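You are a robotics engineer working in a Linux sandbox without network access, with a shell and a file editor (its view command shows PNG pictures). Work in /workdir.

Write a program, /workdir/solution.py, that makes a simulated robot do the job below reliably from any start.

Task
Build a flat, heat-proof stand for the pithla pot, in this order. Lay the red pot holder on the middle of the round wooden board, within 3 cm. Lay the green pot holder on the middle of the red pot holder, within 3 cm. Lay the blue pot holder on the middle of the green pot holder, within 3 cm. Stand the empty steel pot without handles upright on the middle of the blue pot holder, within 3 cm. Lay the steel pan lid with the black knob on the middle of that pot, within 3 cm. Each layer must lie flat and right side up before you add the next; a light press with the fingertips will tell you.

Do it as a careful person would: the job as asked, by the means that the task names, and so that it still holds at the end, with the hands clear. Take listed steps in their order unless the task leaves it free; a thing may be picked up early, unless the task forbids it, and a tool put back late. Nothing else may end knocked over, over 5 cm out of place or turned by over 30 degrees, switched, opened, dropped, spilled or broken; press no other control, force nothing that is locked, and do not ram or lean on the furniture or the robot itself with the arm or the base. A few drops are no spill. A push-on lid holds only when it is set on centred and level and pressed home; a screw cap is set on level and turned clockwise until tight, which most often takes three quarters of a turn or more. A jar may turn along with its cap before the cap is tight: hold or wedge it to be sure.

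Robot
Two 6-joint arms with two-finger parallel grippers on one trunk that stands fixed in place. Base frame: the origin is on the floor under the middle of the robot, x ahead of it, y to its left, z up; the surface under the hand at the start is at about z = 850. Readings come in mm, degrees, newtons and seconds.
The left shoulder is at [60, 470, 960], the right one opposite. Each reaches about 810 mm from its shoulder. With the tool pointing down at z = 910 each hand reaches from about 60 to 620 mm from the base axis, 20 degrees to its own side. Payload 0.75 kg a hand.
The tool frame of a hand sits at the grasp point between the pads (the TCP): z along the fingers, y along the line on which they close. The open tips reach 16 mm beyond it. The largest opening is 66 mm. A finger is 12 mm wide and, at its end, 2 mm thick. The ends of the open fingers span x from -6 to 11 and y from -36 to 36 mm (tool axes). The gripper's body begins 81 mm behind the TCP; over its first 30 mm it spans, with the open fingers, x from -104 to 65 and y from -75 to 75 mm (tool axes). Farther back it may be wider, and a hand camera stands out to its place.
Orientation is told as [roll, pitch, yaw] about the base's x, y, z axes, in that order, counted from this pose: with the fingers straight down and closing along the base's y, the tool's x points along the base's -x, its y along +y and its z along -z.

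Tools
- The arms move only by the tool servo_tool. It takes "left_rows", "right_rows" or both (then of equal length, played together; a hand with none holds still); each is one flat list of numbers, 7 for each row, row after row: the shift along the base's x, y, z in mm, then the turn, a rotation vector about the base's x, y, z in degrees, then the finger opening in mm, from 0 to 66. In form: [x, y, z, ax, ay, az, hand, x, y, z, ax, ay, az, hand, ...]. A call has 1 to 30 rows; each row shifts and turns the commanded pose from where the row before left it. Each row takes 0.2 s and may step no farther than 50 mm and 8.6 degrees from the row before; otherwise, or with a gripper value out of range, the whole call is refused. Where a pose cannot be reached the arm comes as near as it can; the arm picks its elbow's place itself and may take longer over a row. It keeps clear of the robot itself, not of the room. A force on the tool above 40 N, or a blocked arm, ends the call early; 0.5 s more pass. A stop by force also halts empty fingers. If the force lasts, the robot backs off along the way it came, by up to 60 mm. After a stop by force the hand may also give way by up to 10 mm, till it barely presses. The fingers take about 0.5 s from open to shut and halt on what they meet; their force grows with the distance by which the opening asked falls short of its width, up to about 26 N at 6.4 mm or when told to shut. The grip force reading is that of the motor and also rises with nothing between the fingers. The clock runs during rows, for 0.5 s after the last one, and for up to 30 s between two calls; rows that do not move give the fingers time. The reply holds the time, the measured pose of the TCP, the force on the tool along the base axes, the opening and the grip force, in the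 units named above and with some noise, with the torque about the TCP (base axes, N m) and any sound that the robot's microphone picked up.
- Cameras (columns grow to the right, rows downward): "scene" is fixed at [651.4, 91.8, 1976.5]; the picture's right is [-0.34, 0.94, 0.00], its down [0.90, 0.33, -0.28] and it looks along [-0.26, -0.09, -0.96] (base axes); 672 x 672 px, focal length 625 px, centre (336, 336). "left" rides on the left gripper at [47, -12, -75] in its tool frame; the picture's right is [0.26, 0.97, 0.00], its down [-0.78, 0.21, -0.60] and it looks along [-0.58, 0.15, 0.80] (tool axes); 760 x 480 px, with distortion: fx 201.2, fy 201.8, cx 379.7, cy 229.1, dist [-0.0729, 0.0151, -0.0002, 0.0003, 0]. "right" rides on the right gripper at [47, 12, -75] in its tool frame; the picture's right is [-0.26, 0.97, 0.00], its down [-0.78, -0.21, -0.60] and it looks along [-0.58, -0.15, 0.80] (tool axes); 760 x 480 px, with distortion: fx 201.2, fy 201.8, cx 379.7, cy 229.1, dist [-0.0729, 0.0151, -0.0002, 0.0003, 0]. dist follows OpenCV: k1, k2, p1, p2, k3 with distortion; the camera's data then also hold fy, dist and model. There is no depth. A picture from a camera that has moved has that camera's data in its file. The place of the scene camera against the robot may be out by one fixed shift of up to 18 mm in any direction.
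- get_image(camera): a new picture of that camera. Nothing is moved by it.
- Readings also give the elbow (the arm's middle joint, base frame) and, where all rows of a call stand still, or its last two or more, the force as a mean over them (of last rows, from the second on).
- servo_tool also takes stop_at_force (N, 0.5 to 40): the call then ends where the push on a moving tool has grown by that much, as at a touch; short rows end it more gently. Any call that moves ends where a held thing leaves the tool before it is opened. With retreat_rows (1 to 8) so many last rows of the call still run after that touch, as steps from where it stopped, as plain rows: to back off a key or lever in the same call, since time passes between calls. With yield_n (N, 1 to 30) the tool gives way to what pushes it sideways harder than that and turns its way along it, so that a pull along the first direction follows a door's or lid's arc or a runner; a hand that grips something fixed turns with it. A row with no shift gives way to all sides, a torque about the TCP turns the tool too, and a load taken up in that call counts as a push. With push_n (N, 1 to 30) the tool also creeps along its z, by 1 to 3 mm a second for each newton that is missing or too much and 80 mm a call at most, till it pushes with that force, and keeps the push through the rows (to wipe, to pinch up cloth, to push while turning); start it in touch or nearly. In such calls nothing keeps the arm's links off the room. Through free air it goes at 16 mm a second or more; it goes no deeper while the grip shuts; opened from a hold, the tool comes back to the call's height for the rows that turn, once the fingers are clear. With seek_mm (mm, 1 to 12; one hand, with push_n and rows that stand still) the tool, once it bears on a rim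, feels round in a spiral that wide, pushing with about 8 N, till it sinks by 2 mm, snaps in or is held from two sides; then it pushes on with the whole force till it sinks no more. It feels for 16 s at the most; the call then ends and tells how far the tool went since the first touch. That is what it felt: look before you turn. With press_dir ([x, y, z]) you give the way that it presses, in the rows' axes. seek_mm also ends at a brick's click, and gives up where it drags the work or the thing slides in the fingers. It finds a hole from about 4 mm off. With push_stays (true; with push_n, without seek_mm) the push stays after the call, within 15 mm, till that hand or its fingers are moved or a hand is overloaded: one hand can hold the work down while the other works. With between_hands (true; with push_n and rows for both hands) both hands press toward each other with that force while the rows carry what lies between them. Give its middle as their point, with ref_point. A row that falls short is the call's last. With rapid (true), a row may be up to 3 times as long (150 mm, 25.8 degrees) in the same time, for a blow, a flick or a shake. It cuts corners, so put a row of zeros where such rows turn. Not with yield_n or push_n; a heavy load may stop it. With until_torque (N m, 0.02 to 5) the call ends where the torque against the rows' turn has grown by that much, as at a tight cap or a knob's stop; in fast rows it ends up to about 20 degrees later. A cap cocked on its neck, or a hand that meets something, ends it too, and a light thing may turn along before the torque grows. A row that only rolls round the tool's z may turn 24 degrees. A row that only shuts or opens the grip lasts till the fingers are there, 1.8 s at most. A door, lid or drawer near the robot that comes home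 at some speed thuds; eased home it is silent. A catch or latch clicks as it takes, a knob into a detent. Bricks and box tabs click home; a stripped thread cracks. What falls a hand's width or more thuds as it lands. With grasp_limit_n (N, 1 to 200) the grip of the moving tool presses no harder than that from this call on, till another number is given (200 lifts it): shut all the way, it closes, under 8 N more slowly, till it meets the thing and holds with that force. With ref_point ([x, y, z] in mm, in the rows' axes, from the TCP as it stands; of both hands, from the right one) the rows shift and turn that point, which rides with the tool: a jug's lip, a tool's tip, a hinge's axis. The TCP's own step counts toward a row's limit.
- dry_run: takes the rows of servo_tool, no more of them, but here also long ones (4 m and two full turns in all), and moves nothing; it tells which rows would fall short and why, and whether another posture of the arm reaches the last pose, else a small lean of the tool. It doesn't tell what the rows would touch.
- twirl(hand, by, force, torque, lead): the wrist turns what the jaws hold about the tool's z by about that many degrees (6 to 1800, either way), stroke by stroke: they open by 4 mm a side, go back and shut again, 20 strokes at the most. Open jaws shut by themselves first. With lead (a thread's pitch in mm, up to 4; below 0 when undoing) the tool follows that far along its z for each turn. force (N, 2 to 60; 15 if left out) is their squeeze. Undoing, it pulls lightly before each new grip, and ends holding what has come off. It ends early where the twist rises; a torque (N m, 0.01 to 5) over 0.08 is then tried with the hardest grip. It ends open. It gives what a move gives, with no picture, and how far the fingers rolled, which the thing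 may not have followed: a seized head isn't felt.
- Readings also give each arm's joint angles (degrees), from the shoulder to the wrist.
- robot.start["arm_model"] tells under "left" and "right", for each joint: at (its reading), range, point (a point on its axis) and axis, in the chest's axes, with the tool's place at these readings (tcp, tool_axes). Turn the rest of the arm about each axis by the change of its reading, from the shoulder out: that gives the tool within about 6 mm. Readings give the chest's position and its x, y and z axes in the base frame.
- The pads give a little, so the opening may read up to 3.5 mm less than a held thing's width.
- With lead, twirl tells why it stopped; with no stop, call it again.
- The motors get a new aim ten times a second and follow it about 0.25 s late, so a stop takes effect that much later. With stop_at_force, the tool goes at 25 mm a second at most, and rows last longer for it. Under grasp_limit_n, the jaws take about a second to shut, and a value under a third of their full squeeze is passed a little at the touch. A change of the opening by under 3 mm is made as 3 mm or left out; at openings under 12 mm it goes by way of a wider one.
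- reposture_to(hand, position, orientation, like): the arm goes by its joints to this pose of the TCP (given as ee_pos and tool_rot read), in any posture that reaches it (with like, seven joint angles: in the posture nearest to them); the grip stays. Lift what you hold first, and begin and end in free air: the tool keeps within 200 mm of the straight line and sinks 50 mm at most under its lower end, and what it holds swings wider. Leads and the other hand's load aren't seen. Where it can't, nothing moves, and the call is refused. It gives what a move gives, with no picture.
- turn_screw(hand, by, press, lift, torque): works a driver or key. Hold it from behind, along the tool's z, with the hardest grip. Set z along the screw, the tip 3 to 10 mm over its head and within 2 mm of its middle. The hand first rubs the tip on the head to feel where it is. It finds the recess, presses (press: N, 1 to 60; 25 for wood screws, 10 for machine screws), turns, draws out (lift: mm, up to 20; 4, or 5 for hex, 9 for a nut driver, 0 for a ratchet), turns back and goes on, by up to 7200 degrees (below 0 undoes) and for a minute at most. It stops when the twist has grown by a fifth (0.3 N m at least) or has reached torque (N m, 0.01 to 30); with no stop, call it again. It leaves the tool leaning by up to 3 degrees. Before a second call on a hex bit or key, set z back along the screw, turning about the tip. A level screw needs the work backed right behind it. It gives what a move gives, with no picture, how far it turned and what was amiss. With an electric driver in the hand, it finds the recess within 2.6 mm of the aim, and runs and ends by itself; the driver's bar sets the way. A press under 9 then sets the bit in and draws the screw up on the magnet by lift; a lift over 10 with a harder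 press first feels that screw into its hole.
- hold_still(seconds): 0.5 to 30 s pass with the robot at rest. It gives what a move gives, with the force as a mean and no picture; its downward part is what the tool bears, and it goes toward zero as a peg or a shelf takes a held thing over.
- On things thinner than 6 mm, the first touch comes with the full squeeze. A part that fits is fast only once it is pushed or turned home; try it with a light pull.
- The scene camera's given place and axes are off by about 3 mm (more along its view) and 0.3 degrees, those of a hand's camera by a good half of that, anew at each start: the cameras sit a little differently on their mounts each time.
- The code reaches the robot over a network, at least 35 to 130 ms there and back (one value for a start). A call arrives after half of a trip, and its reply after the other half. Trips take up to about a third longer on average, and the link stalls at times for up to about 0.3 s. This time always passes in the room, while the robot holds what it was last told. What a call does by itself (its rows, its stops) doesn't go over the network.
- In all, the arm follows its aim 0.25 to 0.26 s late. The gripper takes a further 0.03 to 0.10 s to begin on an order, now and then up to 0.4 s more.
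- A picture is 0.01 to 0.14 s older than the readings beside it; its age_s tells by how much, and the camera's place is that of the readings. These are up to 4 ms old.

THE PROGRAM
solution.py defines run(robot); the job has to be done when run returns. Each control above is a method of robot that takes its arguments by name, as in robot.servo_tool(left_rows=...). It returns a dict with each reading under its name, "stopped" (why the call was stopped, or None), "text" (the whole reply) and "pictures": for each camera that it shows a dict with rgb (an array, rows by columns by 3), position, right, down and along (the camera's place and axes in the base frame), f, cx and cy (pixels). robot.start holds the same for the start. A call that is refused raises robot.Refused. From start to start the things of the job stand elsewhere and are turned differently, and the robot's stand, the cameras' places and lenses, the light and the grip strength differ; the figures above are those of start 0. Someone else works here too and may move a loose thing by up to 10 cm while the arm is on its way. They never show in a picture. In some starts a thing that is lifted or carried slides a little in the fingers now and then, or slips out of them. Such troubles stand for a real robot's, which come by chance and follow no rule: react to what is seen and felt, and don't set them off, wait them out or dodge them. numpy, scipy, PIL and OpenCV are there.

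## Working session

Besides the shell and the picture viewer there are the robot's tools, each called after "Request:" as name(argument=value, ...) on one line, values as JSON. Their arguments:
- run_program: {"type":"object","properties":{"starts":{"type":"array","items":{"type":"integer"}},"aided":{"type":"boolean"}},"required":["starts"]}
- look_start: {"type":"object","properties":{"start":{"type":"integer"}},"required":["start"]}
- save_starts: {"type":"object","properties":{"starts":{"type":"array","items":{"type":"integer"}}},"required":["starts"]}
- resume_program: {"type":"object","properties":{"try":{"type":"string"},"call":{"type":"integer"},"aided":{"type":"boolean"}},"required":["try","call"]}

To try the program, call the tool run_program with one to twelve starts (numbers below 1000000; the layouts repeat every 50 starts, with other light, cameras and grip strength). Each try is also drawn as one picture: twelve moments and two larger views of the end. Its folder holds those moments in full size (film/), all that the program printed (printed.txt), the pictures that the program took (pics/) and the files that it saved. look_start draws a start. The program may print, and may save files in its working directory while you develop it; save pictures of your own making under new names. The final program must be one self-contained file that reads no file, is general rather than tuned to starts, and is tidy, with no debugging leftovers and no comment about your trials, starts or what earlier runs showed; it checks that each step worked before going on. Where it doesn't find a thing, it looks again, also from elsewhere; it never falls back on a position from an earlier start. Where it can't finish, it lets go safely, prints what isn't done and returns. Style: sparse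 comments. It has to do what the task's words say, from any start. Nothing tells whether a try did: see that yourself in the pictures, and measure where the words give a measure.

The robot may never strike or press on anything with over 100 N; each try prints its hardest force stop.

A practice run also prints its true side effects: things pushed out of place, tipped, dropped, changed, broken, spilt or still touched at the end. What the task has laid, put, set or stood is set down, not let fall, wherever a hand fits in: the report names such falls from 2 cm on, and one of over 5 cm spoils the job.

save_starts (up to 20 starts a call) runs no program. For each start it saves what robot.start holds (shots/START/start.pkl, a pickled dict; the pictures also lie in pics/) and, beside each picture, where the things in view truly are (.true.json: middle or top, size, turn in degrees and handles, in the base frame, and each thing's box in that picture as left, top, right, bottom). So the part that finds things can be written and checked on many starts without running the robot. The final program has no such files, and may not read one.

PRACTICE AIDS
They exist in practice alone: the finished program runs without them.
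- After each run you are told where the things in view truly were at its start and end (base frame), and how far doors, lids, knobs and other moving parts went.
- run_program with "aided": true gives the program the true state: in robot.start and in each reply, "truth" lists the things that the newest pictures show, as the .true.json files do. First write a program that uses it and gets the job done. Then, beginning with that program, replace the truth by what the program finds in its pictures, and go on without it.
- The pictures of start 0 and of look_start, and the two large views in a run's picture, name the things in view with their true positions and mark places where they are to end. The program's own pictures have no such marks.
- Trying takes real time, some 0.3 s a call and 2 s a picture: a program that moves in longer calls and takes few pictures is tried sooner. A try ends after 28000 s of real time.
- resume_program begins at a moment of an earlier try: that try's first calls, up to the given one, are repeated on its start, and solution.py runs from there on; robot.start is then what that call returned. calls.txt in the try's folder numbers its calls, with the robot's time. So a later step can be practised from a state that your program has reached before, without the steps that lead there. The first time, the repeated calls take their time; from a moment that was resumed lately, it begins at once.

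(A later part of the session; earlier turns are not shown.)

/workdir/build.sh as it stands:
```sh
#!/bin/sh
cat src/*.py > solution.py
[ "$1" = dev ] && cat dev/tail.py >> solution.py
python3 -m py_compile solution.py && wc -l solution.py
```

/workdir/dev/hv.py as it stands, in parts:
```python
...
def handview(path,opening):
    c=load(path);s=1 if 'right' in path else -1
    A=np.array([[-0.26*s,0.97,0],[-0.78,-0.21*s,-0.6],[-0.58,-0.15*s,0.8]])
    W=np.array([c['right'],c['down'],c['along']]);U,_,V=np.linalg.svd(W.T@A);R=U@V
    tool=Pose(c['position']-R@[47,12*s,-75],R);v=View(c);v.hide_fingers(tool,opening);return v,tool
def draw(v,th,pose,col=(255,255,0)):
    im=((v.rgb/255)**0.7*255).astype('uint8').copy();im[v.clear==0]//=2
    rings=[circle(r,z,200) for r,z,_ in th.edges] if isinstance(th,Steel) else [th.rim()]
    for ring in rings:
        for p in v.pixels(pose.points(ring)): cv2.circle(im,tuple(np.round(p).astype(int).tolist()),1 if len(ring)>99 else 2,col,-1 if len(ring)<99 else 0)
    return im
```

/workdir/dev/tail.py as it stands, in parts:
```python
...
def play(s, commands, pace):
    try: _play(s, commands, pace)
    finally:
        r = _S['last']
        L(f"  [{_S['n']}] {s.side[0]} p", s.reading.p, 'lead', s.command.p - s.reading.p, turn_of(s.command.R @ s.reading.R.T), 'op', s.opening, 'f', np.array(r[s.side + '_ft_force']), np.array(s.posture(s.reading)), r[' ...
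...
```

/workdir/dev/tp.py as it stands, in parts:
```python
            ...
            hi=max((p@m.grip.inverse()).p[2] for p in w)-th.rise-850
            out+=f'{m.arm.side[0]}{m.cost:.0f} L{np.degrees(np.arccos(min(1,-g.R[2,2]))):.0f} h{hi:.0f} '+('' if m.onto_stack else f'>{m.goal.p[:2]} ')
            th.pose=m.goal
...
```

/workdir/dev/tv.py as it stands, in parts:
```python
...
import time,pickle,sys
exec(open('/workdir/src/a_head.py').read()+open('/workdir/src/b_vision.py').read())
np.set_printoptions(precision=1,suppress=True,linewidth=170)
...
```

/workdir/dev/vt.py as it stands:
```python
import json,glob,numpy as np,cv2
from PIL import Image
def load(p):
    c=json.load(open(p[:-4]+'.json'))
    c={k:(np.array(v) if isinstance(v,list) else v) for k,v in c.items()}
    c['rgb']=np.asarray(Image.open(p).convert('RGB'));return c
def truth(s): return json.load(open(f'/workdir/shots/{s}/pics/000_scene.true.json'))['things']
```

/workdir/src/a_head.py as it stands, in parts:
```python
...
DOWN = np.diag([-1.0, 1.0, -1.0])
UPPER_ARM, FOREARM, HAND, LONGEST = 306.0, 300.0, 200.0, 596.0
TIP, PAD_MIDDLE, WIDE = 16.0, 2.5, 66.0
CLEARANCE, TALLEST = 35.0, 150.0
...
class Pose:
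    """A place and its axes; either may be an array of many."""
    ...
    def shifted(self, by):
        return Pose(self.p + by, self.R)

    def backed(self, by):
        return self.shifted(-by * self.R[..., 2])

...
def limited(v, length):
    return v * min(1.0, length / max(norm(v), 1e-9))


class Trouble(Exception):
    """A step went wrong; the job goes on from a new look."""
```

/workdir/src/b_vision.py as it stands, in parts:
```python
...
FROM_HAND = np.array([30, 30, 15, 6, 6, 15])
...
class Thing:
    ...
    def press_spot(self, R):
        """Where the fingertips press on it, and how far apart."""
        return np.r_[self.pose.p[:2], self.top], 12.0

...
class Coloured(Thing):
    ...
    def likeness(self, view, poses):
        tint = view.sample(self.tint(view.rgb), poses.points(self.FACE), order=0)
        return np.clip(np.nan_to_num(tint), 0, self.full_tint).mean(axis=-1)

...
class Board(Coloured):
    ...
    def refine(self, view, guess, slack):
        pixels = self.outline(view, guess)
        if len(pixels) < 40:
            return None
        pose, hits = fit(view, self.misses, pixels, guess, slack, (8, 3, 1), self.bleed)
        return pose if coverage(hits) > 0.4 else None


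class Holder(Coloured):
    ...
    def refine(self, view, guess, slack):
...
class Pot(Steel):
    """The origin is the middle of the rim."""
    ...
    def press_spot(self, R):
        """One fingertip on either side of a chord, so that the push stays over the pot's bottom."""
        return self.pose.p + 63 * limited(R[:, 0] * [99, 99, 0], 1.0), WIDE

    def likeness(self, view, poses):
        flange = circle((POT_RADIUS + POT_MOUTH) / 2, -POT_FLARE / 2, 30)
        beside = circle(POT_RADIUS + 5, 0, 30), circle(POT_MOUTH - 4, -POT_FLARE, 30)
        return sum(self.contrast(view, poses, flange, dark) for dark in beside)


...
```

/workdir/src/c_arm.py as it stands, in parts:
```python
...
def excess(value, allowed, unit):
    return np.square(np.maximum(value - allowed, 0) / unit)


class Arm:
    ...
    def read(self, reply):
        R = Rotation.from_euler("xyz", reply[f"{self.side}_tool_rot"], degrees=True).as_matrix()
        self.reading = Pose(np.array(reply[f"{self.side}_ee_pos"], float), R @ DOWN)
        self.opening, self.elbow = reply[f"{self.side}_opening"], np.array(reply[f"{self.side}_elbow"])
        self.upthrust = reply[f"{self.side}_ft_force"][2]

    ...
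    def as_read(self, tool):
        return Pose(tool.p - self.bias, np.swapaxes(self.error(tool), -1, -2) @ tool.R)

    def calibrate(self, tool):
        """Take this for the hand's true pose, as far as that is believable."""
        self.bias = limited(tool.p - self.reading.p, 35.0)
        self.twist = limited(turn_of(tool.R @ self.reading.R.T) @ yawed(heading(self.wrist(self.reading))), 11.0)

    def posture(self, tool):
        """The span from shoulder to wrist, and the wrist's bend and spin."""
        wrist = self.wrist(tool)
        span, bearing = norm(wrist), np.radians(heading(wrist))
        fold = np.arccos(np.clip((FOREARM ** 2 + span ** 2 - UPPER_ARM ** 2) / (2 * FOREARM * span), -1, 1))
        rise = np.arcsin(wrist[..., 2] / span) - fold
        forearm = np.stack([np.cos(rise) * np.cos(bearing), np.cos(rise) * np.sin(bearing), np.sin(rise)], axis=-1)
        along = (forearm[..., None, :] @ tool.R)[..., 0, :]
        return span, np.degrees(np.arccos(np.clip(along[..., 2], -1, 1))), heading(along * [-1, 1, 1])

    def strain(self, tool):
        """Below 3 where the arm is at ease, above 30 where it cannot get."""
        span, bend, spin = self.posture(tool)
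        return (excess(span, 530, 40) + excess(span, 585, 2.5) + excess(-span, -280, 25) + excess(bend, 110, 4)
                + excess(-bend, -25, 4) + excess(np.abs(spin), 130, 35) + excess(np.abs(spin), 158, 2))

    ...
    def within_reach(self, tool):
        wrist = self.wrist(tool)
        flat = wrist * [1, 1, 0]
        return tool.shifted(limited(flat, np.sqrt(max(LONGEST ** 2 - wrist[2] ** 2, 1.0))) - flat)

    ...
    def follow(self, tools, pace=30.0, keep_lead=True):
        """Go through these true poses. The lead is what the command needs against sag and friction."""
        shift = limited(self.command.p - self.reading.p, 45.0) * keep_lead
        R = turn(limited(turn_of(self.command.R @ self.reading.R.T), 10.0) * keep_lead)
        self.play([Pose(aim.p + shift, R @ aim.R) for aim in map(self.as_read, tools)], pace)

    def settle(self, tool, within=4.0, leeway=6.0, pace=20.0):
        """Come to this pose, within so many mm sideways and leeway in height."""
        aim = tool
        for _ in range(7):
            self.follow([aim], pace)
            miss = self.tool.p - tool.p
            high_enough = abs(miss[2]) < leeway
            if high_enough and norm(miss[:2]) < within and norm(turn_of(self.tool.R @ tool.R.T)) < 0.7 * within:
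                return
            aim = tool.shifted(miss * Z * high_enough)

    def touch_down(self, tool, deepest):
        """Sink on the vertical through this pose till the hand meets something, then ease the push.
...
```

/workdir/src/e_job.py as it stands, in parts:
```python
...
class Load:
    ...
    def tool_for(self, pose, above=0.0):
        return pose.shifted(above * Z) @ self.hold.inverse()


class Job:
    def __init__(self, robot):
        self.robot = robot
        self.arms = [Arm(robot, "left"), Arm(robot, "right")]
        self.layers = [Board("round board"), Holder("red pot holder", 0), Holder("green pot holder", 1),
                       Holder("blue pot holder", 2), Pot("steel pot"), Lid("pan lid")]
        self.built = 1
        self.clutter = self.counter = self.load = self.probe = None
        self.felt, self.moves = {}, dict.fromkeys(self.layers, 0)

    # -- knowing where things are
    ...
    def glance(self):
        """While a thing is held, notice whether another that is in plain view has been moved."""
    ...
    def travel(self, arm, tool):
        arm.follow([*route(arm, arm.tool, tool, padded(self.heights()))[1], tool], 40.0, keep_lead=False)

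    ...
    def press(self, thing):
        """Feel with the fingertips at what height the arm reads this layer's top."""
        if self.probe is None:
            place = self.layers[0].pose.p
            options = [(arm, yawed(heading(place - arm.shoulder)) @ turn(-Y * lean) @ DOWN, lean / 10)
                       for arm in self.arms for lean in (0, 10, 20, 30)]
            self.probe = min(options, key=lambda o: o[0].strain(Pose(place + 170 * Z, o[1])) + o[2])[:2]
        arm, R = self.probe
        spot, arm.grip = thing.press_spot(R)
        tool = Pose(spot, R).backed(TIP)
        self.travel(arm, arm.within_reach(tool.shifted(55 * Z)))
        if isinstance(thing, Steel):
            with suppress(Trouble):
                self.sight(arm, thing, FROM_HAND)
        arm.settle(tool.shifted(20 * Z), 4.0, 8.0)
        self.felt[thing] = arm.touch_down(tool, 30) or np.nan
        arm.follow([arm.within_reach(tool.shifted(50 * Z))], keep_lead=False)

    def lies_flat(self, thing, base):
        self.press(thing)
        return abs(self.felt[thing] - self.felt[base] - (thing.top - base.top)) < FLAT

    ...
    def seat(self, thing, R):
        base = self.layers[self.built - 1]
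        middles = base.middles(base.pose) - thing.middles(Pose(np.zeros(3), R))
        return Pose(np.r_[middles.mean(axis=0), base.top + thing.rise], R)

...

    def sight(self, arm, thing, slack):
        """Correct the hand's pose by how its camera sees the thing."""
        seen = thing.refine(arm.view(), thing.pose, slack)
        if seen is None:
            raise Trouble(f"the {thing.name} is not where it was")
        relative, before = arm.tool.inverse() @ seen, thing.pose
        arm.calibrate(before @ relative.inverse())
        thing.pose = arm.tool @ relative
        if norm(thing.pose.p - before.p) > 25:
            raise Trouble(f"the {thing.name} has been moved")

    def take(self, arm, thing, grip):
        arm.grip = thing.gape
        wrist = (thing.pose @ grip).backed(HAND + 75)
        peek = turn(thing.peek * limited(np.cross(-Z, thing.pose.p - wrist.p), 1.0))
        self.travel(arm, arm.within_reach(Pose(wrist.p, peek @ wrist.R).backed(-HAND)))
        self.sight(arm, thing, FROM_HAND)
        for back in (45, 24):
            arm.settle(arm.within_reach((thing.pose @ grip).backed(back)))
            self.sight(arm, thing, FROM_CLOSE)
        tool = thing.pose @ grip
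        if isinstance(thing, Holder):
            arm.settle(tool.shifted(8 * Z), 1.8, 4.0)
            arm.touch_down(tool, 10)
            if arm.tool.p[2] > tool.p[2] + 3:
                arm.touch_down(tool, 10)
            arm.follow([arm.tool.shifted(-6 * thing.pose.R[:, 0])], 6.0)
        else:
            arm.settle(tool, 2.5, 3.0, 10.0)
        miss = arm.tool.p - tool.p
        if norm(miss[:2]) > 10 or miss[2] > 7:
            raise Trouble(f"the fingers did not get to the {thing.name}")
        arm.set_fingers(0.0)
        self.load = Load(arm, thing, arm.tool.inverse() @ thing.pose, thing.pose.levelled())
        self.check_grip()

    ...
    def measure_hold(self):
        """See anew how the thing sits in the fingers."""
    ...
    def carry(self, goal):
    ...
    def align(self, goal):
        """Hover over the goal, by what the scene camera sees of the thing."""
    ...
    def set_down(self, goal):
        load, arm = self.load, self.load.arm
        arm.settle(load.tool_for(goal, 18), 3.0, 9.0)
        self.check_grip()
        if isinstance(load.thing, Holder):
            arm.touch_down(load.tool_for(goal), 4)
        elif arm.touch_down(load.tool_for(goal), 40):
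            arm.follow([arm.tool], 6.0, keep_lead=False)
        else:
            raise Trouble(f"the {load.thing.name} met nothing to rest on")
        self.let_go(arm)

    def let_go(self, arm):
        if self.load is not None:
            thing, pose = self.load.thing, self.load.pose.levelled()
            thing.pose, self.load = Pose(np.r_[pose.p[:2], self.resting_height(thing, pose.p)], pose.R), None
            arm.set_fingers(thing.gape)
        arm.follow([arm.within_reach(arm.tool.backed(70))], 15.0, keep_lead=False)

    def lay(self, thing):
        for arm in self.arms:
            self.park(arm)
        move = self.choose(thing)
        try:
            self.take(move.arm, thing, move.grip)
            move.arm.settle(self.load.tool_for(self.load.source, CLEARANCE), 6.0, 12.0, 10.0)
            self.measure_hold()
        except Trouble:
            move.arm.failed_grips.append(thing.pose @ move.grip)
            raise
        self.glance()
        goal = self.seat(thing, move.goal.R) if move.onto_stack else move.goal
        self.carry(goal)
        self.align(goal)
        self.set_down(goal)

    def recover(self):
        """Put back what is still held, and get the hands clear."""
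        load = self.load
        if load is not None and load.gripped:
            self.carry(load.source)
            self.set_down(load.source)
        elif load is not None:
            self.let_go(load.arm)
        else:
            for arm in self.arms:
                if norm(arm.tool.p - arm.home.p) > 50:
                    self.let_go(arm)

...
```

```bash
cd /workdir && ls runs/015_start8/pics | sed -n '88,104p'; cat dev/hv.py; grep -h -A3 "PRESS steel" runs/01[345]*/log.txt | grep PIC | awk '{print $11,$12,$13,$14,$15,$16}' | sort | uniq -c; grep -A4 "PRESS steel\|PRESS pan" runs/01[345]*/log.txt | grep "=> sight" | cut -c6-140
```

```text
300_scene.png
303_right.json
303_right.png
305_scene.json
305_scene.png
309_scene.json
309_scene.png
327_scene.json
327_scene.png
329_left.json
329_left.png
360_left.json
360_left.png
364_scene.json
364_scene.png
366_left.json
366_left.png
from vt import *
import time,pickle,sys
exec(''.join(open(f).read() for f in sorted(glob.glob('/workdir/src/*.py'))))
np.set_printoptions(precision=1,suppress=True,linewidth=170)
def handview(path,opening):
    c=load(path);s=1 if 'right' in path else -1
    A=np.array([[-0.26*s,0.97,0],[-0.78,-0.21*s,-0.6],[-0.58,-0.15*s,0.8]])
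    W=np.array([c['right'],c['down'],c['along']]);U,_,V=np.linalg.svd(W.T@A);R=U@V
    tool=Pose(c['position']-R@[47,12*s,-75],R);v=View(c);v.hide_fingers(tool,opening);return v,tool
def draw(v,th,pose,col=(255,255,0)):
    im=((v.rgb/255)**0.7*255).astype('uint8').copy();im[v.clear==0]//=2
    rings=[circle(r,z,200) for r,z,_ in th.edges] if isinstance(th,Steel) else [th.rim()]
    for ring in rings:
        for p in v.pixels(pose.points(ring)): cv2.circle(im,tuple(np.round(p).astype(int).tolist()),1 if len(ring)>99 else 2,col,-1 if len(ring)<99 else 0)
    return im
      1 tilt 0 z [902.0, 992.0] 
      4 tilt 1 z [901.0, 993.0] 
      2 tilt 1 z [901.0, 994.0] 
      1 tilt 1 z [902.0, 992.0] 
      4 tilt 1 z [902.0, 993.0] 
      5 tilt 2 z [899.0, 995.0] 
      1 tilt 2 z [899.0, 996.0] 
      1 tilt 2 z [900.0, 994.0] 
      2 tilt 2 z [900.0, 995.0] 
      1 tilt 2 z [901.0, 993.0] 
      6 tilt 3 z [898.0, 996.0] 
      1 tilt 3 z [898.0, 997.0] 
013_start13/log.txt-  => sight True bias [ 0.6 -9.   3.5] twist [ 4.9 -0.4  0.2]
013_start13/log.txt-  => sight True bias [-4.3 -9.7 -1.3] twist [ 4.9 -1.5  1.2]
013_start16/log.txt-  => sight True bias [5.1 0.1 6.3] twist [ 4.6  0.3 -0.2]
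013_start16/log.txt-  => sight True bias [-0.3 -2.2  3.5] twist [ 4.6 -0.2  0.5]
013_start4/log.txt-  => sight True bias [-0.6 17.5  7.7] twist [-3.3  2.1  3.9]
013_start4/log.txt-  => sight True bias [-0.5 23.   2.3] twist [-3.1  0.9  3.5]
013_start9/log.txt-  => sight True bias [3.9 4.6 2. ] twist [-0.7  0.3  0. ]
013_start9/log.txt-  => sight True bias [ 1.5  4.9 -1.8] twist [-0.5  0.1 -0.8]
014_start0/log.txt-  => sight True bias [-5.8 -1.   5.6] twist [0.  1.2 1.7]
014_start0/log.txt-  => sight True bias [-8.3 -0.4  0.1] twist [0.4 0.2 1.8]
014_start1/log.txt-  => sight True bias [-3.4  2.3  2.9] twist [ 0.9 -1.9  0.1]
014_start1/log.txt-  => sight True bias [-6.5  2.8 -0.1] twist [ 0.9 -2.5 -0.3]
014_start10/log.txt-  => sight True bias [ -1.4 -11.    6.1] twist [ 0.4 -0.5  2.2]
014_start10/log.txt-  => sight True bias [ -4.5 -11.7   2.1] twist [ 1.  -1.3  2.2]
014_start11/log.txt-  => sight True bias [3.4 9.5 5.2] twist [ 0.3 -0.1  0.8]
014_start11/log.txt-  => sight True bias [ 0.5 11.9  1.1] twist [ 0.2 -1.   0.6]
014_start12/log.txt-  => sight True bias [ -1.3 -11.    3.2] twist [-3.9 -1.7  1.6]
014_start12/log.txt-  => sight True bias [-1.  -7.1 -0.6] twist [-3.5 -2.7  1.5]
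014_start14/log.txt-  => sight True bias [-5.5  3.7  6.1] twist [-0.3  2.7  1.8]
014_start2/log.txt-  => sight True bias [-4.8 -4.2  4.5] twist [ 0.9 -2.3  0.3]
014_start2/log.txt-  => sight True bias [-6.9 -4.6  7.7] twist [ 1.  -5.4  0.8]
014_start3/log.txt-  => sight True bias [ 7.  -3.7  2.7] twist [ 1.2 -3.   2.7]
014_start3/log.txt-  => sight True bias [ 4.8  0.5 -0.7] twist [ 1.  -4.3  2.6]
014_start5/log.txt-  => sight True bias [ 2.2 -7.8  3.2] twist [-0.5 -3.2  1.1]
014_start5/log.txt-  => sight True bias [ 2.  -7.1 -0.3] twist [-0.6 -3.4 -0.2]
014_start6/log.txt-  => sight True bias [-2.1 -0.6  7.5] twist [0.9 1.4 0.2]
014_start6/log.txt-  => sight True bias [-3.3 -2.   2.8] twist [1.2 1.4 0.7]
014_start7/log.txt-  => sight True bias [-11.5  -0.1   5.9] twist [-2.6  0.6  1. ]
014_start7/log.txt-  => sight True bias [-12.4   2.1   1.6] twist [-2.4 -0.6  0.6]
015_start11/log.txt-  => sight None bias [ 5.4 10.5  5.8] twist [-0.2  0.5 -0.5]
015_start11/log.txt-  => sight None bias [ 2.6 10.5  1.4] twist [-0.1 -0.3 -1. ]
015_start14/log.txt-  => sight None bias [-4.5  5.9  6.1] twist [-0.6  2.4  0.3]
015_start14/log.txt-  => sight None bias [-4.3  8.9  0.6] twist [-0.8  1.7  0.7]
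015_start15/log.txt-  => sight None bias [-4.3  3.1  6.1] twist [ 2.4 -1.7 -0.8]
015_start15/log.txt-  => sight None bias [-8.7  3.2  3.1] twist [ 2.2 -2.5 -0.9]
015_start17/log.txt-  => sight None bias [ 3.6 -5.3  4.3] twist [ 4.5  1.1 -6.6]
015_start17/log.txt-  => sight None bias [-1.1 -7.2 -0.2] twist [ 4.2  0.6 -6.6]
015_start18/log.txt-  => sight None bias [-15.8   7.9   1.4] twist [-1.2 -0.9  5. ]
015_start18/log.txt-  => sight None bias [-7.1 15.  -2.4] twist [-3.8 -1.   3.9]
015_start19/log.txt-  => sight None bias [ 1.6 -2.1  1.3] twist [ 4.9 -1.8 -2.4]
015_start19/log.txt-  => sight None bias [-4.7 -4.  -3. ] twist [ 4.9 -2.8 -2. ]
015_start20/log.txt-  => sight None bias [11.2  1.3  4.7] twist [ 1.1  2.2 -1. ]
015_start20/log.txt-  => sight None bias [12.5  4.  -0.4] twist [ 0.7  1.9 -2.6]
015_start20/log.txt-  => sight None bias [12.8  4.7 -0. ] twist [ 0.4  1.9 -2.8]
015_start22/log.txt-  => sight None bias [-9.9  8.7  2.6] twist [-0.5  0.2  0.1]
015_start22/log.txt-  => sight None bias [-11.9  11.7  -0.6] twist [-0.1 -0.6  0.1]
015_start31/log.txt-  => sight None bias [1.9 2.5 8.8] twist [ 0.4  1.  -2.4]
015_start31/log.txt-  => sight None bias [-0.5 -1.   3.6] twist [ 0.6  1.1 -3.4]
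015_start38/log.txt-  => sight None bias [-2.   3.8  2.5] twist [-1.2 -2.1 -0.8]
015_start38/log.txt-  => sight None bias [-3.8  2.6 -0.1] twist [-0.9 -2.1 -2.6]
015_start8/log.txt-  => sight None bias [ 10.4 -32.3  -8.5] twist [ 8.9  6.2 -1.8]
015_start8/log.txt-  => sight None bias [-4.2  1.6  2.3] twist [-1.5 -4.9 -3.3]
015_start8/log.txt-  => sight None bias [-9.4 -0.8 18.5] twist [-1.1 -9.6 -3.5]
```

```bash
cd /workdir/dev && cat > t8.py <<'EOF'
from hv import *
ims=[]
pot=Pot('p');true=Pose(np.array([417.1,116.8,991.5]))
for n,op in (('329_left',66),('360_left',56),('366_left',66)):
    v,tool=handview(f'/workdir/runs/015_start8/pics/{n}.png',op)
    p=pot.refine(v,true,FROM_HAND)
    print(n,tool.p,None if p is None else (p.p,p.lean,pot.likeness(v,p)))
    im=draw(v,pot,true,(0,255,0))
    if p is not None:
        im2=draw(v,pot,p);m=(im2==(255,255,0)).all(axis=2);im[m]=(255,255,0)
    ims.append(im)
from PIL import Image
Image.fromarray(np.vstack(ims)).save('/tmp/a.png')
EOF
python3 t8.py
```

```text
329_left [ 372.5  164.5 1069.9] (array([ 393.5,  151.9, 1003.8]), array([-5.3, -3.4,  0. ]), np.float32(0.17832768))
360_left [ 364.2  249.8 1067.1] (array([416. , 121.5, 973. ]), array([ 4.3,  3.7, -0. ]), np.float32(0.28138798))
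366_left [ 357.4  193.  1066.3] (array([431., 120., 973.]), array([ 3.8,  6.6, -0. ]), np.float32(0.19185752))
```

View /tmp/a.png

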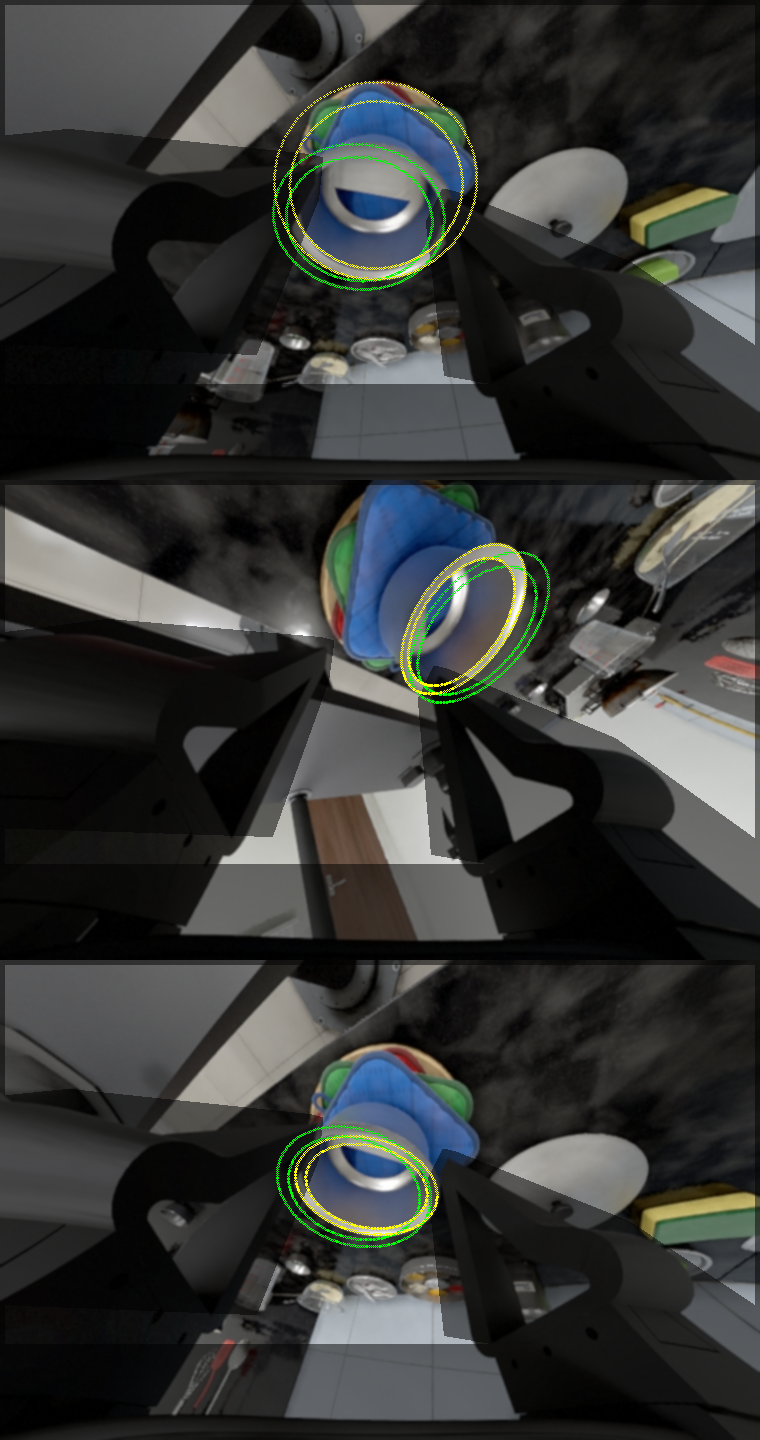

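```bash
cd /workdir && cat > dev/sub.py <<'EOF'
def sub(path, old, new):
    s = open(path).read()
    assert s.count(old) == 1, (path, old, s.count(old))
    open(path, 'w').write(s.replace(old, new))
H, V, A, P, J = ('/workdir/src/' + n for n in ('a_head.py', 'b_vision.py', 'c_arm.py', 'd_plan.py', 'e_job.py'))
EOF
cd dev && python3 - <<'EOF'
from sub import *
sub(H, 'UPPER_ARM, FOREARM, HAND, LONGEST = 306.0, 300.0, 200.0, 596.0\n',
 'UPPER_ARM, FOREARM, HAND = 306.0, 300.0, 200.0\nLONGEST = 572.0  # Shoulder to wrist; in a straighter arm the joints\' friction reads as an overload.\n')
sub(A, 'excess(span, 530, 40) + excess(span, 585, 2.5)', 'excess(span, 520, 35) + excess(span, LONGEST - 10, 4)')
EOF
sed -i "s/h{hi:.0f} '+/h{hi:.0f} s{m.arm.posture(g)[0]:.0f},{m.arm.posture(m.goal@m.grip)[0]:.0f} '+/" tp.py
(for r in "0 1 2 3 4 5 6 7 8 9 10 11 12 13 14 15 16 17 18 19" "20 21 22 23 24 25 26 27 28 29 30 31 32 33 34 35 36 37 38 39"; do OMP_NUM_THREADS=1 python3 tp.py $r > /tmp/tp_${r%% *}.txt 2>&1 & done; wait; cat /tmp/tp_0.txt /tmp/tp_20.txt | sed 's/ h[0-9]*//g')
```

```text
0: | red l1 L0 s296,470 | gre r7 L0 s455,544 | blu r7 L15 s436,514 | ste r4 L20 s495,528 | pan l3 L20 s507,510  2s
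1: | red l1 L0 s330,506 | gre r12 L0 s441,501 >[360. -80.] l5 L0 s548,463 | blu r10 L0 s386,528 >[360. -80.] l4 L0 s539,366 | ste r8 L12 s542,439 >[320. -40.] l1 L12 s487,387 | pan l2 L20 s497,450  3s
2: | red l1 L0 s314,470 | gre r6 L0 s469,544 | blu r7 L15 s423,514 | ste r5 L20 s528,528 | pan l3 L20 s507,510  1s
3: | red l1 L0 s328,486 | gre l2 L0 s526,354 | blu r7 L0 s452,514 >[320. -20.] l2 L0 s499,402 | ste l10 L30 s520,308 | pan l2 L20 s490,476  2s
4: | red l1 L0 s319,441 | gre r16 L0 s529,516 >[ 320. -140.] l7 L15 s528,360 | blu r8 L15 s285,535 | ste r10 L30 s509,534 | pan l2 L20 s495,477  3s
5: | red l0 L0 s329,439 | gre r16 L0 s529,498 >[ 360. -140.] l8 L15 s533,347 | blu r15 L0 s254,311 >[ 400. -300.] r9 L15 s269,535 | ste r10 L30 s517,534 | pan l2 L20 s495,477  3s
6: | red l1 L0 s371,514 | gre r16 L0 s533,520 >[ 320. -140.] l7 L15 s528,389 | blu r11 L15 s472,539 | ste r11 L30 s535,534 | pan l2 L20 s495,477  3s
7: | red l1 L0 s376,514 | gre r16 L0 s529,509 >[ 340. -140.] l8 L15 s527,364 | blu r11 L15 s235,535 | ste r10 L30 s504,534 | pan l2 L20 s495,477  3s
8: | red l1 L0 s271,476 | gre r14 L0 s526,511 >[ 380. -140.] l9 L15 s541,383 | blu r13 L30 s406,533 | ste r18 L20 s544,402 >[360. -80.] l6 L12 s538,447 | pan l4 L20 s539,515  4s
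9: | red l1 L0 s302,456 | gre r16 L0 s547,547 >[ 340. -120.] l7 L15 s521,506 | blu r14 L0 s277,515 >[ 360. -120.] l7 L15 s515,387 | ste r28 L30 s546,372 >[360. -80.] l9 L12 s538,447 | pan l4 L20 s539,509  4s
10: | red l1 L0 s374,512 | gre r4 L0 s473,516 | blu r7 L0 s455,514 | ste r4 L20 s515,509 | pan l4 L35 s480,491  1s
11: | red l1 L0 s408,508 | gre r17 L15 s531,506 >[340. -60.] l3 L0 s522,373 | blu r8 L0 s284,520 >[340. -80.] l3 L0 s531,366 | ste r7 L12 s515,439 >[320. -40.] l1 L12 s487,387 | pan l2 L20 s518,456  3s
12: | red l1 L0 s365,514 | gre r16 L0 s533,513 >[ 340. -140.] l8 L15 s527,364 | blu r13 L15 s224,535 | ste r10 L12 s509,372 >[ 320. -120.] l5 L20 s531,394 | pan l2 L20 s495,477  3s
13: | red l1 L0 s340,501 | gre l8 L15 s528,389 | blu r10 L15 s431,535 | ste r11 L30 s519,534 | pan l2 L20 s495,477  2s
14: | red l1 L0 s444,504 | gre r13 L30 s413,509 | blu r21 L15 s348,516 >[ 380. -120.] l9 L15 s529,406 | ste r14 L12 s537,423 >[360. -80.] l6 L12 s538,447 | pan l4 L20 s539,509  4s
15: | red l4 L0 s229,411 | gre r12 L0 s518,503 >[ 320. -140.] l7 L15 s518,364 | blu r10 L15 s439,535 | ste r10 L30 s501,534 | pan l2 L20 s495,477  3s
16: | red l1 L0 s273,423 | gre r21 L15 s526,523 >[ 480. -100.] r8 L15 s426,538 | blu r14 L15 s542,544 | ste r44 L30 s567,539 | pan l3 L20 s539,483  3s
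17: | red l1 L0 s308,439 | gre r17 L0 s533,530 >[ 340. -120.] l7 L15 s509,364 | blu r15 L0 s409,520 >[ 320. -140.] l8 L15 s528,428 | ste r10 L12 s496,361 >[ 320. -120.] l5 L20 s531,394 | pan l2 L20 s495,477  3s
18: | red l1 L0 s318,346 | gre r16 L15 s531,535 >[340. -80.] l3 L0 s534,396 | blu r9 L0 s303,520 >[340. -80.] l3 L0 s531,330 | ste r9 L12 s546,444 >[360. -40.] l2 L12 s505,352 | pan l2 L20 s483,437  3s
19: | red l1 L0 s284,493 | gre r6 L0 s504,544 | blu r7 L15 s422,514 | ste r5 L20 s533,528 | pan l3 L20 s507,510  2s
20: | red l1 L0 s417,497 | gre r12 L0 s529,556 | blu r23 L0 s203,311 >[ 400. -300.] r7 L15 s266,533 | ste r5 L20 s527,540 | pan l2 L20 s492,483  3s
21: | red l1 L0 s267,449 | gre r7 L0 s498,544 | blu r7 L15 s430,514 | ste r10 L30 s523,502 | pan l3 L20 s507,510  2s
22: | red l2 L0 s233,450 | gre r8 L15 s391,532 | blu r11 L15 s414,552 | ste r10 L30 s511,534 | pan l2 L20 s495,477  2s
23: | red l1 L0 s269,449 | gre r7 L0 s519,544 | blu r7 L15 s413,514 | ste r4 L20 s514,528 | pan l3 L20 s507,510  2s
24: | red l1 L0 s287,501 | gre r8 L15 s318,537 | blu r10 L15 s429,539 | ste r9 L12 s503,393 >[320. -80.] l2 L12 s522,415 | pan l2 L20 s495,477  3s
25: | red l1 L0 s391,457 | gre r8 L0 s381,504 >[320. -60.] l2 L0 s516,324 | blu r8 L0 s438,504 >[320. -60.] l2 L0 s516,368 | ste r9 L12 s551,439 >[320. -40.] l1 L12 s487,343 | pan l3 L20 s524,413  3s
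26: | red l1 L0 s251,449 | gre r7 L0 s498,544 | blu r7 L0 s376,546 | ste r4 L20 s493,528 | pan l3 L20 s507,510  2s
27: | red l1 L0 s252,469 | gre r6 L0 s504,544 | blu r7 L15 s294,518 | ste r4 L20 s516,528 | pan l3 L20 s507,510  2s
28: | red l3 L0 s233,451 | gre r7 L0 s469,544 | blu r16 L0 s523,557 | ste r4 L20 s489,528 | pan l3 L20 s507,510  1s
29: | red l1 L0 s362,508 | gre r14 L15 s520,525 >[320. -80.] l2 L0 s524,393 | blu r10 L0 s308,536 >[320. -80.] l2 L0 s517,371 | ste r8 L12 s536,439 >[320. -40.] l1 L12 s487,387 | pan l2 L20 s497,450  3s
30: | red l0 L0 s324,413 | gre r12 L0 s444,537 >[380. -80.] l5 L0 s548,362 | blu r17 L15 s350,536 >[360. -80.] l4 L0 s538,382 | ste r12 L20 s535,402 >[360. -80.] l4 L12 s538,387 | pan l2 L20 s497,450  3s
31: | red l5 L0 s220,373 | gre r14 L15 s531,525 >[320. -80.] l2 L0 s524,393 | blu r10 L0 s394,520 >[340. -80.] l3 L0 s531,366 | ste r16 L30 s535,370 >[320. -40.] l1 L12 s487,387 | pan l2 L20 s497,450  3s
32: | red l1 L0 s372,493 | gre r4 L0 s349,544 | blu r19 L0 s194,546 | ste r4 L20 s530,528 | pan l3 L20 s507,510  1s
33: | red l6 L0 s214,459 | gre r15 L15 s531,526 >[340. -80.] l3 L0 s528,378 | blu r11 L0 s281,528 >[360. -80.] l4 L0 s539,366 | ste r9 L12 s545,439 >[320. -40.] l1 L12 s487,387 | pan l2 L20 s497,450  3s
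34: | red l1 L0 s304,501 | gre r14 L0 s503,527 >[ 300. -120.] l6 L0 s549,453 | blu r10 L15 s481,539 | ste r9 L12 s503,393 >[320. -80.] l2 L12 s522,415 | pan l2 L20 s495,477  3s
35: | red l1 L0 s395,514 | gre r9 L15 s376,532 | blu r14 L0 s261,491 >[ 340. -140.] l8 L15 s525,352 | ste r12 L30 s543,534 | pan l2 L20 s495,477  3s
36: | red l2 L0 s376,512 | gre r3 L0 s469,507 | blu r2 L0 s326,514 | ste r5 L20 s535,509 | pan l4 L35 s480,491  1s
37: | red l5 L0 s223,441 | gre r15 L0 s515,482 >[ 400. -120.] r7 L15 s481,522 | blu r8 L15 s433,518 | ste r10 L30 s529,512 | pan l2 L20 s492,476  3s
38: | red l2 L0 s240,429 | gre r20 L0 s556,461 >[ 320. -180.] r9 L15 s492,532 | blu r25 L0 s209,308 >[ 380. -280.] r10 L15 s267,552 | ste r10 L30 s522,534 | pan l2 L20 s495,477  3s
39: | red l1 L0 s270,390 | gre r11 L0 s431,484 >[340. -60.] l3 L0 s543,373 | blu r9 L0 s440,520 >[340. -80.] l3 L0 s531,366 | ste r16 L30 s535,370 >[320. -40.] l1 L12 s487,387 | pan l2 L20 s497,450  3s
```

```bash
cd /workdir/dev && python3 - <<'EOF'
from sub import *
sub(H, 'LONGEST = 572.0  # Shoulder to wrist; in a straighter arm the joints\' friction reads as an overload.\n',
       'LONGEST, LONGEST_LADEN = 590.0, 568.0\n')
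sub(A, 'excess(span, LONGEST - 10, 4)', 'excess(span, LONGEST_LADEN - 6, 4)')
sub(A, '''        wrist = self.wrist(tool)
        flat = wrist * [1, 1, 0]
        return tool.shifted(limited(flat, np.sqrt(max(LONGEST ** 2 - wrist[2] ** 2, 1.0))) - flat)
''', '''        """The pose drawn in as far as need be: a nearly straight arm reads its own friction as an overload."""
        wrist, longest = self.wrist(self.as_read(tool)), LONGEST if self.grip else LONGEST_LADEN
        flat = wrist * [1, 1, 0]
        return tool.shifted(limited(flat, np.sqrt(max(longest ** 2 - wrist[2] ** 2, 1.0))) - flat)
''')
sub(A, '''        self.play([Pose(aim.p + shift, R @ aim.R) for aim in map(self.as_read, tools)], pace)
''', '''        aims = [self.as_read(self.within_reach(tool)) for tool in tools]
        self.play([Pose(aim.p + shift, R @ aim.R) for aim in aims], pace)
''')
sub(A, '''        aim = tool
        for _ in range(7):''', '''        aim = tool = self.within_reach(tool)
        for _ in range(7):''')
sub(J, '''        arm, R = self.probe
        spot, arm.grip = thing.press_spot(R)
        tool = Pose(spot, R).backed(TIP)
        self.travel(arm, arm.within_reach(tool.shifted(55 * Z)))
        if isinstance(thing, Steel):
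            with suppress(Trouble):
                self.sight(arm, thing, FROM_HAND)
        arm.settle(tool.shifted(20 * Z), 4.0, 8.0)
        self.felt[thing] = arm.touch_down(tool, 30) or np.nan
        arm.follow([arm.within_reach(tool.shifted(50 * Z))], keep_lead=False)
''', '''        arm, R = self.probe
        arm.bias, arm.twist = self.probe_error
        spot, arm.grip = thing.press_spot(R)
        tool = Pose(spot, R).backed(TIP)
        self.travel(arm, arm.within_reach(tool.shifted(55 * Z)))
        if isinstance(thing, Steel):
            self.sight(arm, thing, FROM_HAND / 3, needed=False)
        else:
            self.sight(arm, thing, FROM_HAND, needed=False)
            self.probe_error = arm.bias, arm.twist
        arm.settle(tool.shifted(20 * Z), 4.0, 8.0)
        self.felt[thing] = arm.touch_down(tool, 30) or np.nan
        arm.follow([tool.shifted(50 * Z)], keep_lead=False)
''')
sub(J, '''        self.felt, self.moves = {}, dict.fromkeys(self.layers, 0)
''', '''        self.probe_error = np.zeros(3), np.zeros(3)
        self.felt, self.moves = {}, dict.fromkeys(self.layers, 0)
''')
sub(J, '''    def sight(self, arm, thing, slack):''', '''    def sight(self, arm, thing, slack, needed=True):''')
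sub(J, '''        if seen is None:
            raise Trouble(f"the {thing.name} is not where it was")
''', '''        if seen is None and needed:
            raise Trouble(f"the {thing.name} is not where it was")
        if seen is None:
            return
''')
sub(J, 'arm.settle(arm.within_reach((thing.pose @ grip).backed(back)))', 'arm.settle((thing.pose @ grip).backed(back))')
sub(J, 'arm.follow([arm.within_reach(arm.tool.backed(70))], 15.0, keep_lead=False)', 'arm.follow([arm.tool.backed(70)], 15.0, keep_lead=False)')
sub(J, '''        """Put back what is still held, and get the hands clear."""''', '''        """Put back what is still held, get the hands clear, and trust no earlier correction."""''')
sub(J, '''                    self.let_go(arm)

''', '''                    self.let_go(arm)
        for arm in self.arms:
            arm.calibrate(arm.reading)

''')
sub(J, '''        try:
            self.take(move.arm, thing, move.grip)
            move.arm.settle(self.load.tool_for(self.load.source, CLEARANCE), 6.0, 12.0, 10.0)
            self.measure_hold()
        except Trouble:
            move.arm.failed_grips.append(thing.pose @ move.grip)
            raise
        self.glance()
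        goal = self.seat(thing, move.goal.R) if move.onto_stack else move.goal
        self.carry(goal)
        self.align(goal)
        self.set_down(goal)
''', '''        move.arm.failed_grips.append(thing.pose @ move.grip)
        self.take(move.arm, thing, move.grip)
        move.arm.settle(self.load.tool_for(self.load.source, CLEARANCE), 6.0, 12.0, 10.0)
        self.measure_hold()
        self.glance()
        goal = self.seat(thing, move.goal.R) if move.onto_stack else move.goal
        self.carry(goal)
        self.align(goal)
        self.set_down(goal)
        move.arm.failed_grips.pop()
''')
EOF
sed -i "s/_wrap(Job, 'sight', lambda s, r, arm, th, sl: f\"{r} bias/_wrap(Job, 'sight', lambda s, r, arm, th, sl: f\"bias/" tail.py
cd .. && ./build.sh dev
for s in 15 38 20 22; do echo "== $s"; grep -n "TROUBLE" runs/015_start$s/log.txt | cut -c1-150 | grep -v "force on" | head; done
awk '/choose green/{c++} c==1' runs/015_start15/log.txt | cut -c1-200 | head -36; awk '/choose blue/{c++} c==1' runs/015_start38/log.txt | cut -c1-200 | head -20
```

```text
1150 solution.py
== 15
133:TROUBLE take the fingers did not get to the green pot holder
134:TROUBLE lay the fingers did not get to the green pot holder
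== 38
269:TROUBLE sight the blue pot holder is not where it was
270:TROUBLE take the blue pot holder is not where it was
271:TROUBLE lay the blue pot holder is not where it was
== 20
504:TROUBLE carry the left arm was stopped: stopped in row 5 (left hand): the held thing left the tool; the commanded pose is now the measured one
505:TROUBLE lay the left arm was stopped: stopped in row 5 (left hand): the held thing left the tool; the commanded pose is now the measured one
== 22
639:TROUBLE carry the left arm was stopped: stopped in row 6 (left hand): the held thing left the tool; the commanded pose is now the measured one
640:TROUBLE lay the left arm was stopped: stopped in row 6 (left hand): the held thing left the tool; the commanded pose is now the measured one
675:TROUBLE carry the left arm was stopped: stopped in row 3 (left hand): the held thing left the tool; the commanded pose is now the measured one
676:TROUBLE lay the left arm was stopped: stopped in row 3 (left hand): the held thing left the tool; the commanded pose is now the measured one
  => choose green left cost 9 lean 15 camx -1.0 stack [364.8 117.8 888.5]
TAKE green pot holder
  [76] l p [335.  -61.3 950.9] lead [ 2.7 -2.6  0.1] [-1.5  0.8 -0. ] op 44.3 f [-15.2  21.1  -4.2] [ 568.2   71.8 -131.1] 
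SIGHT green pot holder
  [77] PIC 12 left truth [322.0, -146.0, 856.0] yaw -14.0 tilt 0 z [850.0, 862.0]
  => sight None bias [-6.1 -1.3 -4.3] twist [ 1.7 -0.5 -0.1]
  [78] l p [348.2 -39.8 918.2] lead [ 3.2  0.5 -3.4] [-0.7  0.6 -0.4] op 44.3 f [-6.   7.   1.2] [ 568.3   74.6 -130.3] 
SIGHT green pot holder
  [79] PIC 13 left truth [322.0, -146.0, 856.0] yaw -14.0 tilt 0 z [850.0, 862.0]
  => sight None bias [-6.1 -2.3 -2.9] twist [ 1.8 -0.6 -0.4]
  [80] l p [350.1 -39.1 894.4] lead [ 0.5 -1.3 -4.7] [-0.9  0.7 -0.8] op 44.3 f [ 2.1 -2.8  5.5] [ 566.    72.6 -130.2] 
SIGHT green pot holder
  [81] PIC 14 left truth [322.0, -146.0, 856.0] yaw -14.0 tilt 0 z [850.0, 862.0]
  => sight None bias [-6.6 -2.6 -2.2] twist [ 1.8 -0.8 -0.5]
  [82] l p [345.8 -43.1 873.4] lead [ 1.1 -4.9 -1. ] [-1.8  0.6 -0.5] op 44.3 f [-12.6  19.3  -0.1] [ 566.    71.3 -130.1] 
  [83] l p [346.6 -46.4 872.4] lead [ 0.8 -5.2  0. ] [-2.   0.6 -0.4] op 44.3 f [-12.8  20.5   0.7] [ 566.7   70.8 -130. ] 
  [84] l p [346.  -48.8 876.2] lead [ 1.2 -3.   1. ] [-1.8  0.4 -0.2] op 44.3 f [-11.3  18.6  -1.6] [ 568.1   71.2 -130.1] 
  [85] l p [345.9 -48.4 873.9] lead [ 1.6 -1.3  3.3] [-1.5  0.2  0. ] op 44.3 f [ 6.4 -9.4  3.4] [ 567.3   70.7 -129.9] 
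  [86] l p [346.3 -47.1 868.7] lead [ 1.4 -1.8  5.5] [-1.7  0.4 -0.2] op 44.3 f [ 12.6 -18.8   5.9] [ 565.3   69.7 -130. ] 
  [87] l p [346.3 -47.  868.7] lead [ 1.5 -1.6  2.5] [-1.6  0.4 -0.3] op 44.3 f [ 10.7 -15.1   7. ] [ 564.9   69.5 -130. ] 
  [88] l p [346.4 -46.9 868.7] lead [ 1.4 -1.7 -0.5] [-1.3  0.6 -0.5] op 44.3 f [ 11.3 -14.9   9.7] [ 563.6   68.8 -130.1] 
  [89] l p [346.5 -46.9 868.7] lead [ 1.3 -1.7 -3.5] [-1.2  0.6 -0.4] op 44.6 f [ 3.3 -3.8 10.1] [ 563.5   68.7 -129.9] 
  [90] l p [345.1 -45.  870.5] lead [ 2.7 -3.6  8.2] [-1.9  0.3 -0.4] op 44.3 f [-7.3 13.6 -4.5] [ 564.1   69.8 -130.2] 
  [91] l p [344.9 -51.3 880.1] lead [ 1.4 -3.2 -1.4] [-1.1  0.8 -0.6] op 44.3 f [-13.7  22.3  -2.1] [ 567.8   70.6 -131. ] 
TROUBLE take the fingers did not get to the green pot holder
TROUBLE lay the fingers did not get to the green pot holder
RECOVER
LET_GO
  [92] l p [346.  -31.8 922.1] lead [ 2.7 -1.2 25.5] [-3.3 -1.   0.2] op 44.3 f [ 0.1 -1.1 -8.2] [ 574.1   80.2 -132.2] 
SURVEY
  [93] l p [ 127.1  247.4 1076. ] lead [-0.5  5.2 -3.8] [-0.1 -1.4 -0.5] op 44.3 f [  4.1 -10.9   5.4] [394.8  94.5   3.1] 
  [94] PIC 15 scene truth [322.0, -146.0, 856.0] yaw -14.0 tilt 0 z [850.0, 862.0]
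  => survey rou[364.6 123.9 861. ]-0 red[370.5 123.5 878. ]-180 gre[ 313.1 -156.2  856. ]76 blu[ 430.9 -433.4  856. ]89 ste[ 598.  -114.6  938. ]-1 pan[586.5 345.2 851. ]0 off [  5.9 285.5 301.2 359.9
LAY green pot holder
CHOOSE green pot holder
  => choose blue  right cost 18 lean 15 camx 1.0 relay [ 320. -120.  856.]
TAKE blue pot holder
  [177] r p [ 289.  -403.2  943.9] lead [ 1.7 -0.1 -8.6] [-1.3  0.8 -0.4] op 44.1 f [0.8 1.  6.8] [315.4  71.4  21.1] 
SIGHT blue pot holder
  [178] PIC 29 right truth [319.0, -405.0, 856.0] yaw 88.0 tilt 0 z [850.0, 862.0]
  => sight None bias [-8.6  5.9 -5.6] twist [ 6.5 -2.8 -4.4]
  [179] r p [ 250.6 -409.7  915.4] lead [-1.5 -0.9 -7.9] [-1.1  1.4  0.1] op 44.1 f [1.7 1.7 4.5] [296.8  74.9  19.2] 
SIGHT blue pot holder
  [180] PIC 30 right truth [319.0, -405.0, 856.0] yaw 88.0 tilt 0 z [850.0, 862.0]
  => sight None bias [-6.1  8.2 -4.7] twist [ 6.6 -2.4 -5. ]
  [181] r p [ 237.8 -413.7  895.1] lead [ 0.3  0.1 -8.1] [-0.9  0.5  0.4] op 44.1 f [2.5 1.3 7.3] [277.6  70.9  18.4] 
SIGHT blue pot holder
  [182] PIC 31 right truth [319.0, -405.0, 856.0] yaw 88.0 tilt 0 z [850.0, 862.0]
TROUBLE sight the blue pot holder is not where it was
TROUBLE take the blue pot holder is not where it was
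TROUBLE lay the blue pot holder is not where it was
RECOVER
LET_GO
  [183] r p [ 253.4 -414.8  961.2] lead [4.1 0.6 1.1] [-0.2 -0.9  0.2] op 44.1 f [-1.9  0.6 -8.8] [327.6  86.5  16.1] 
SURVEY
```

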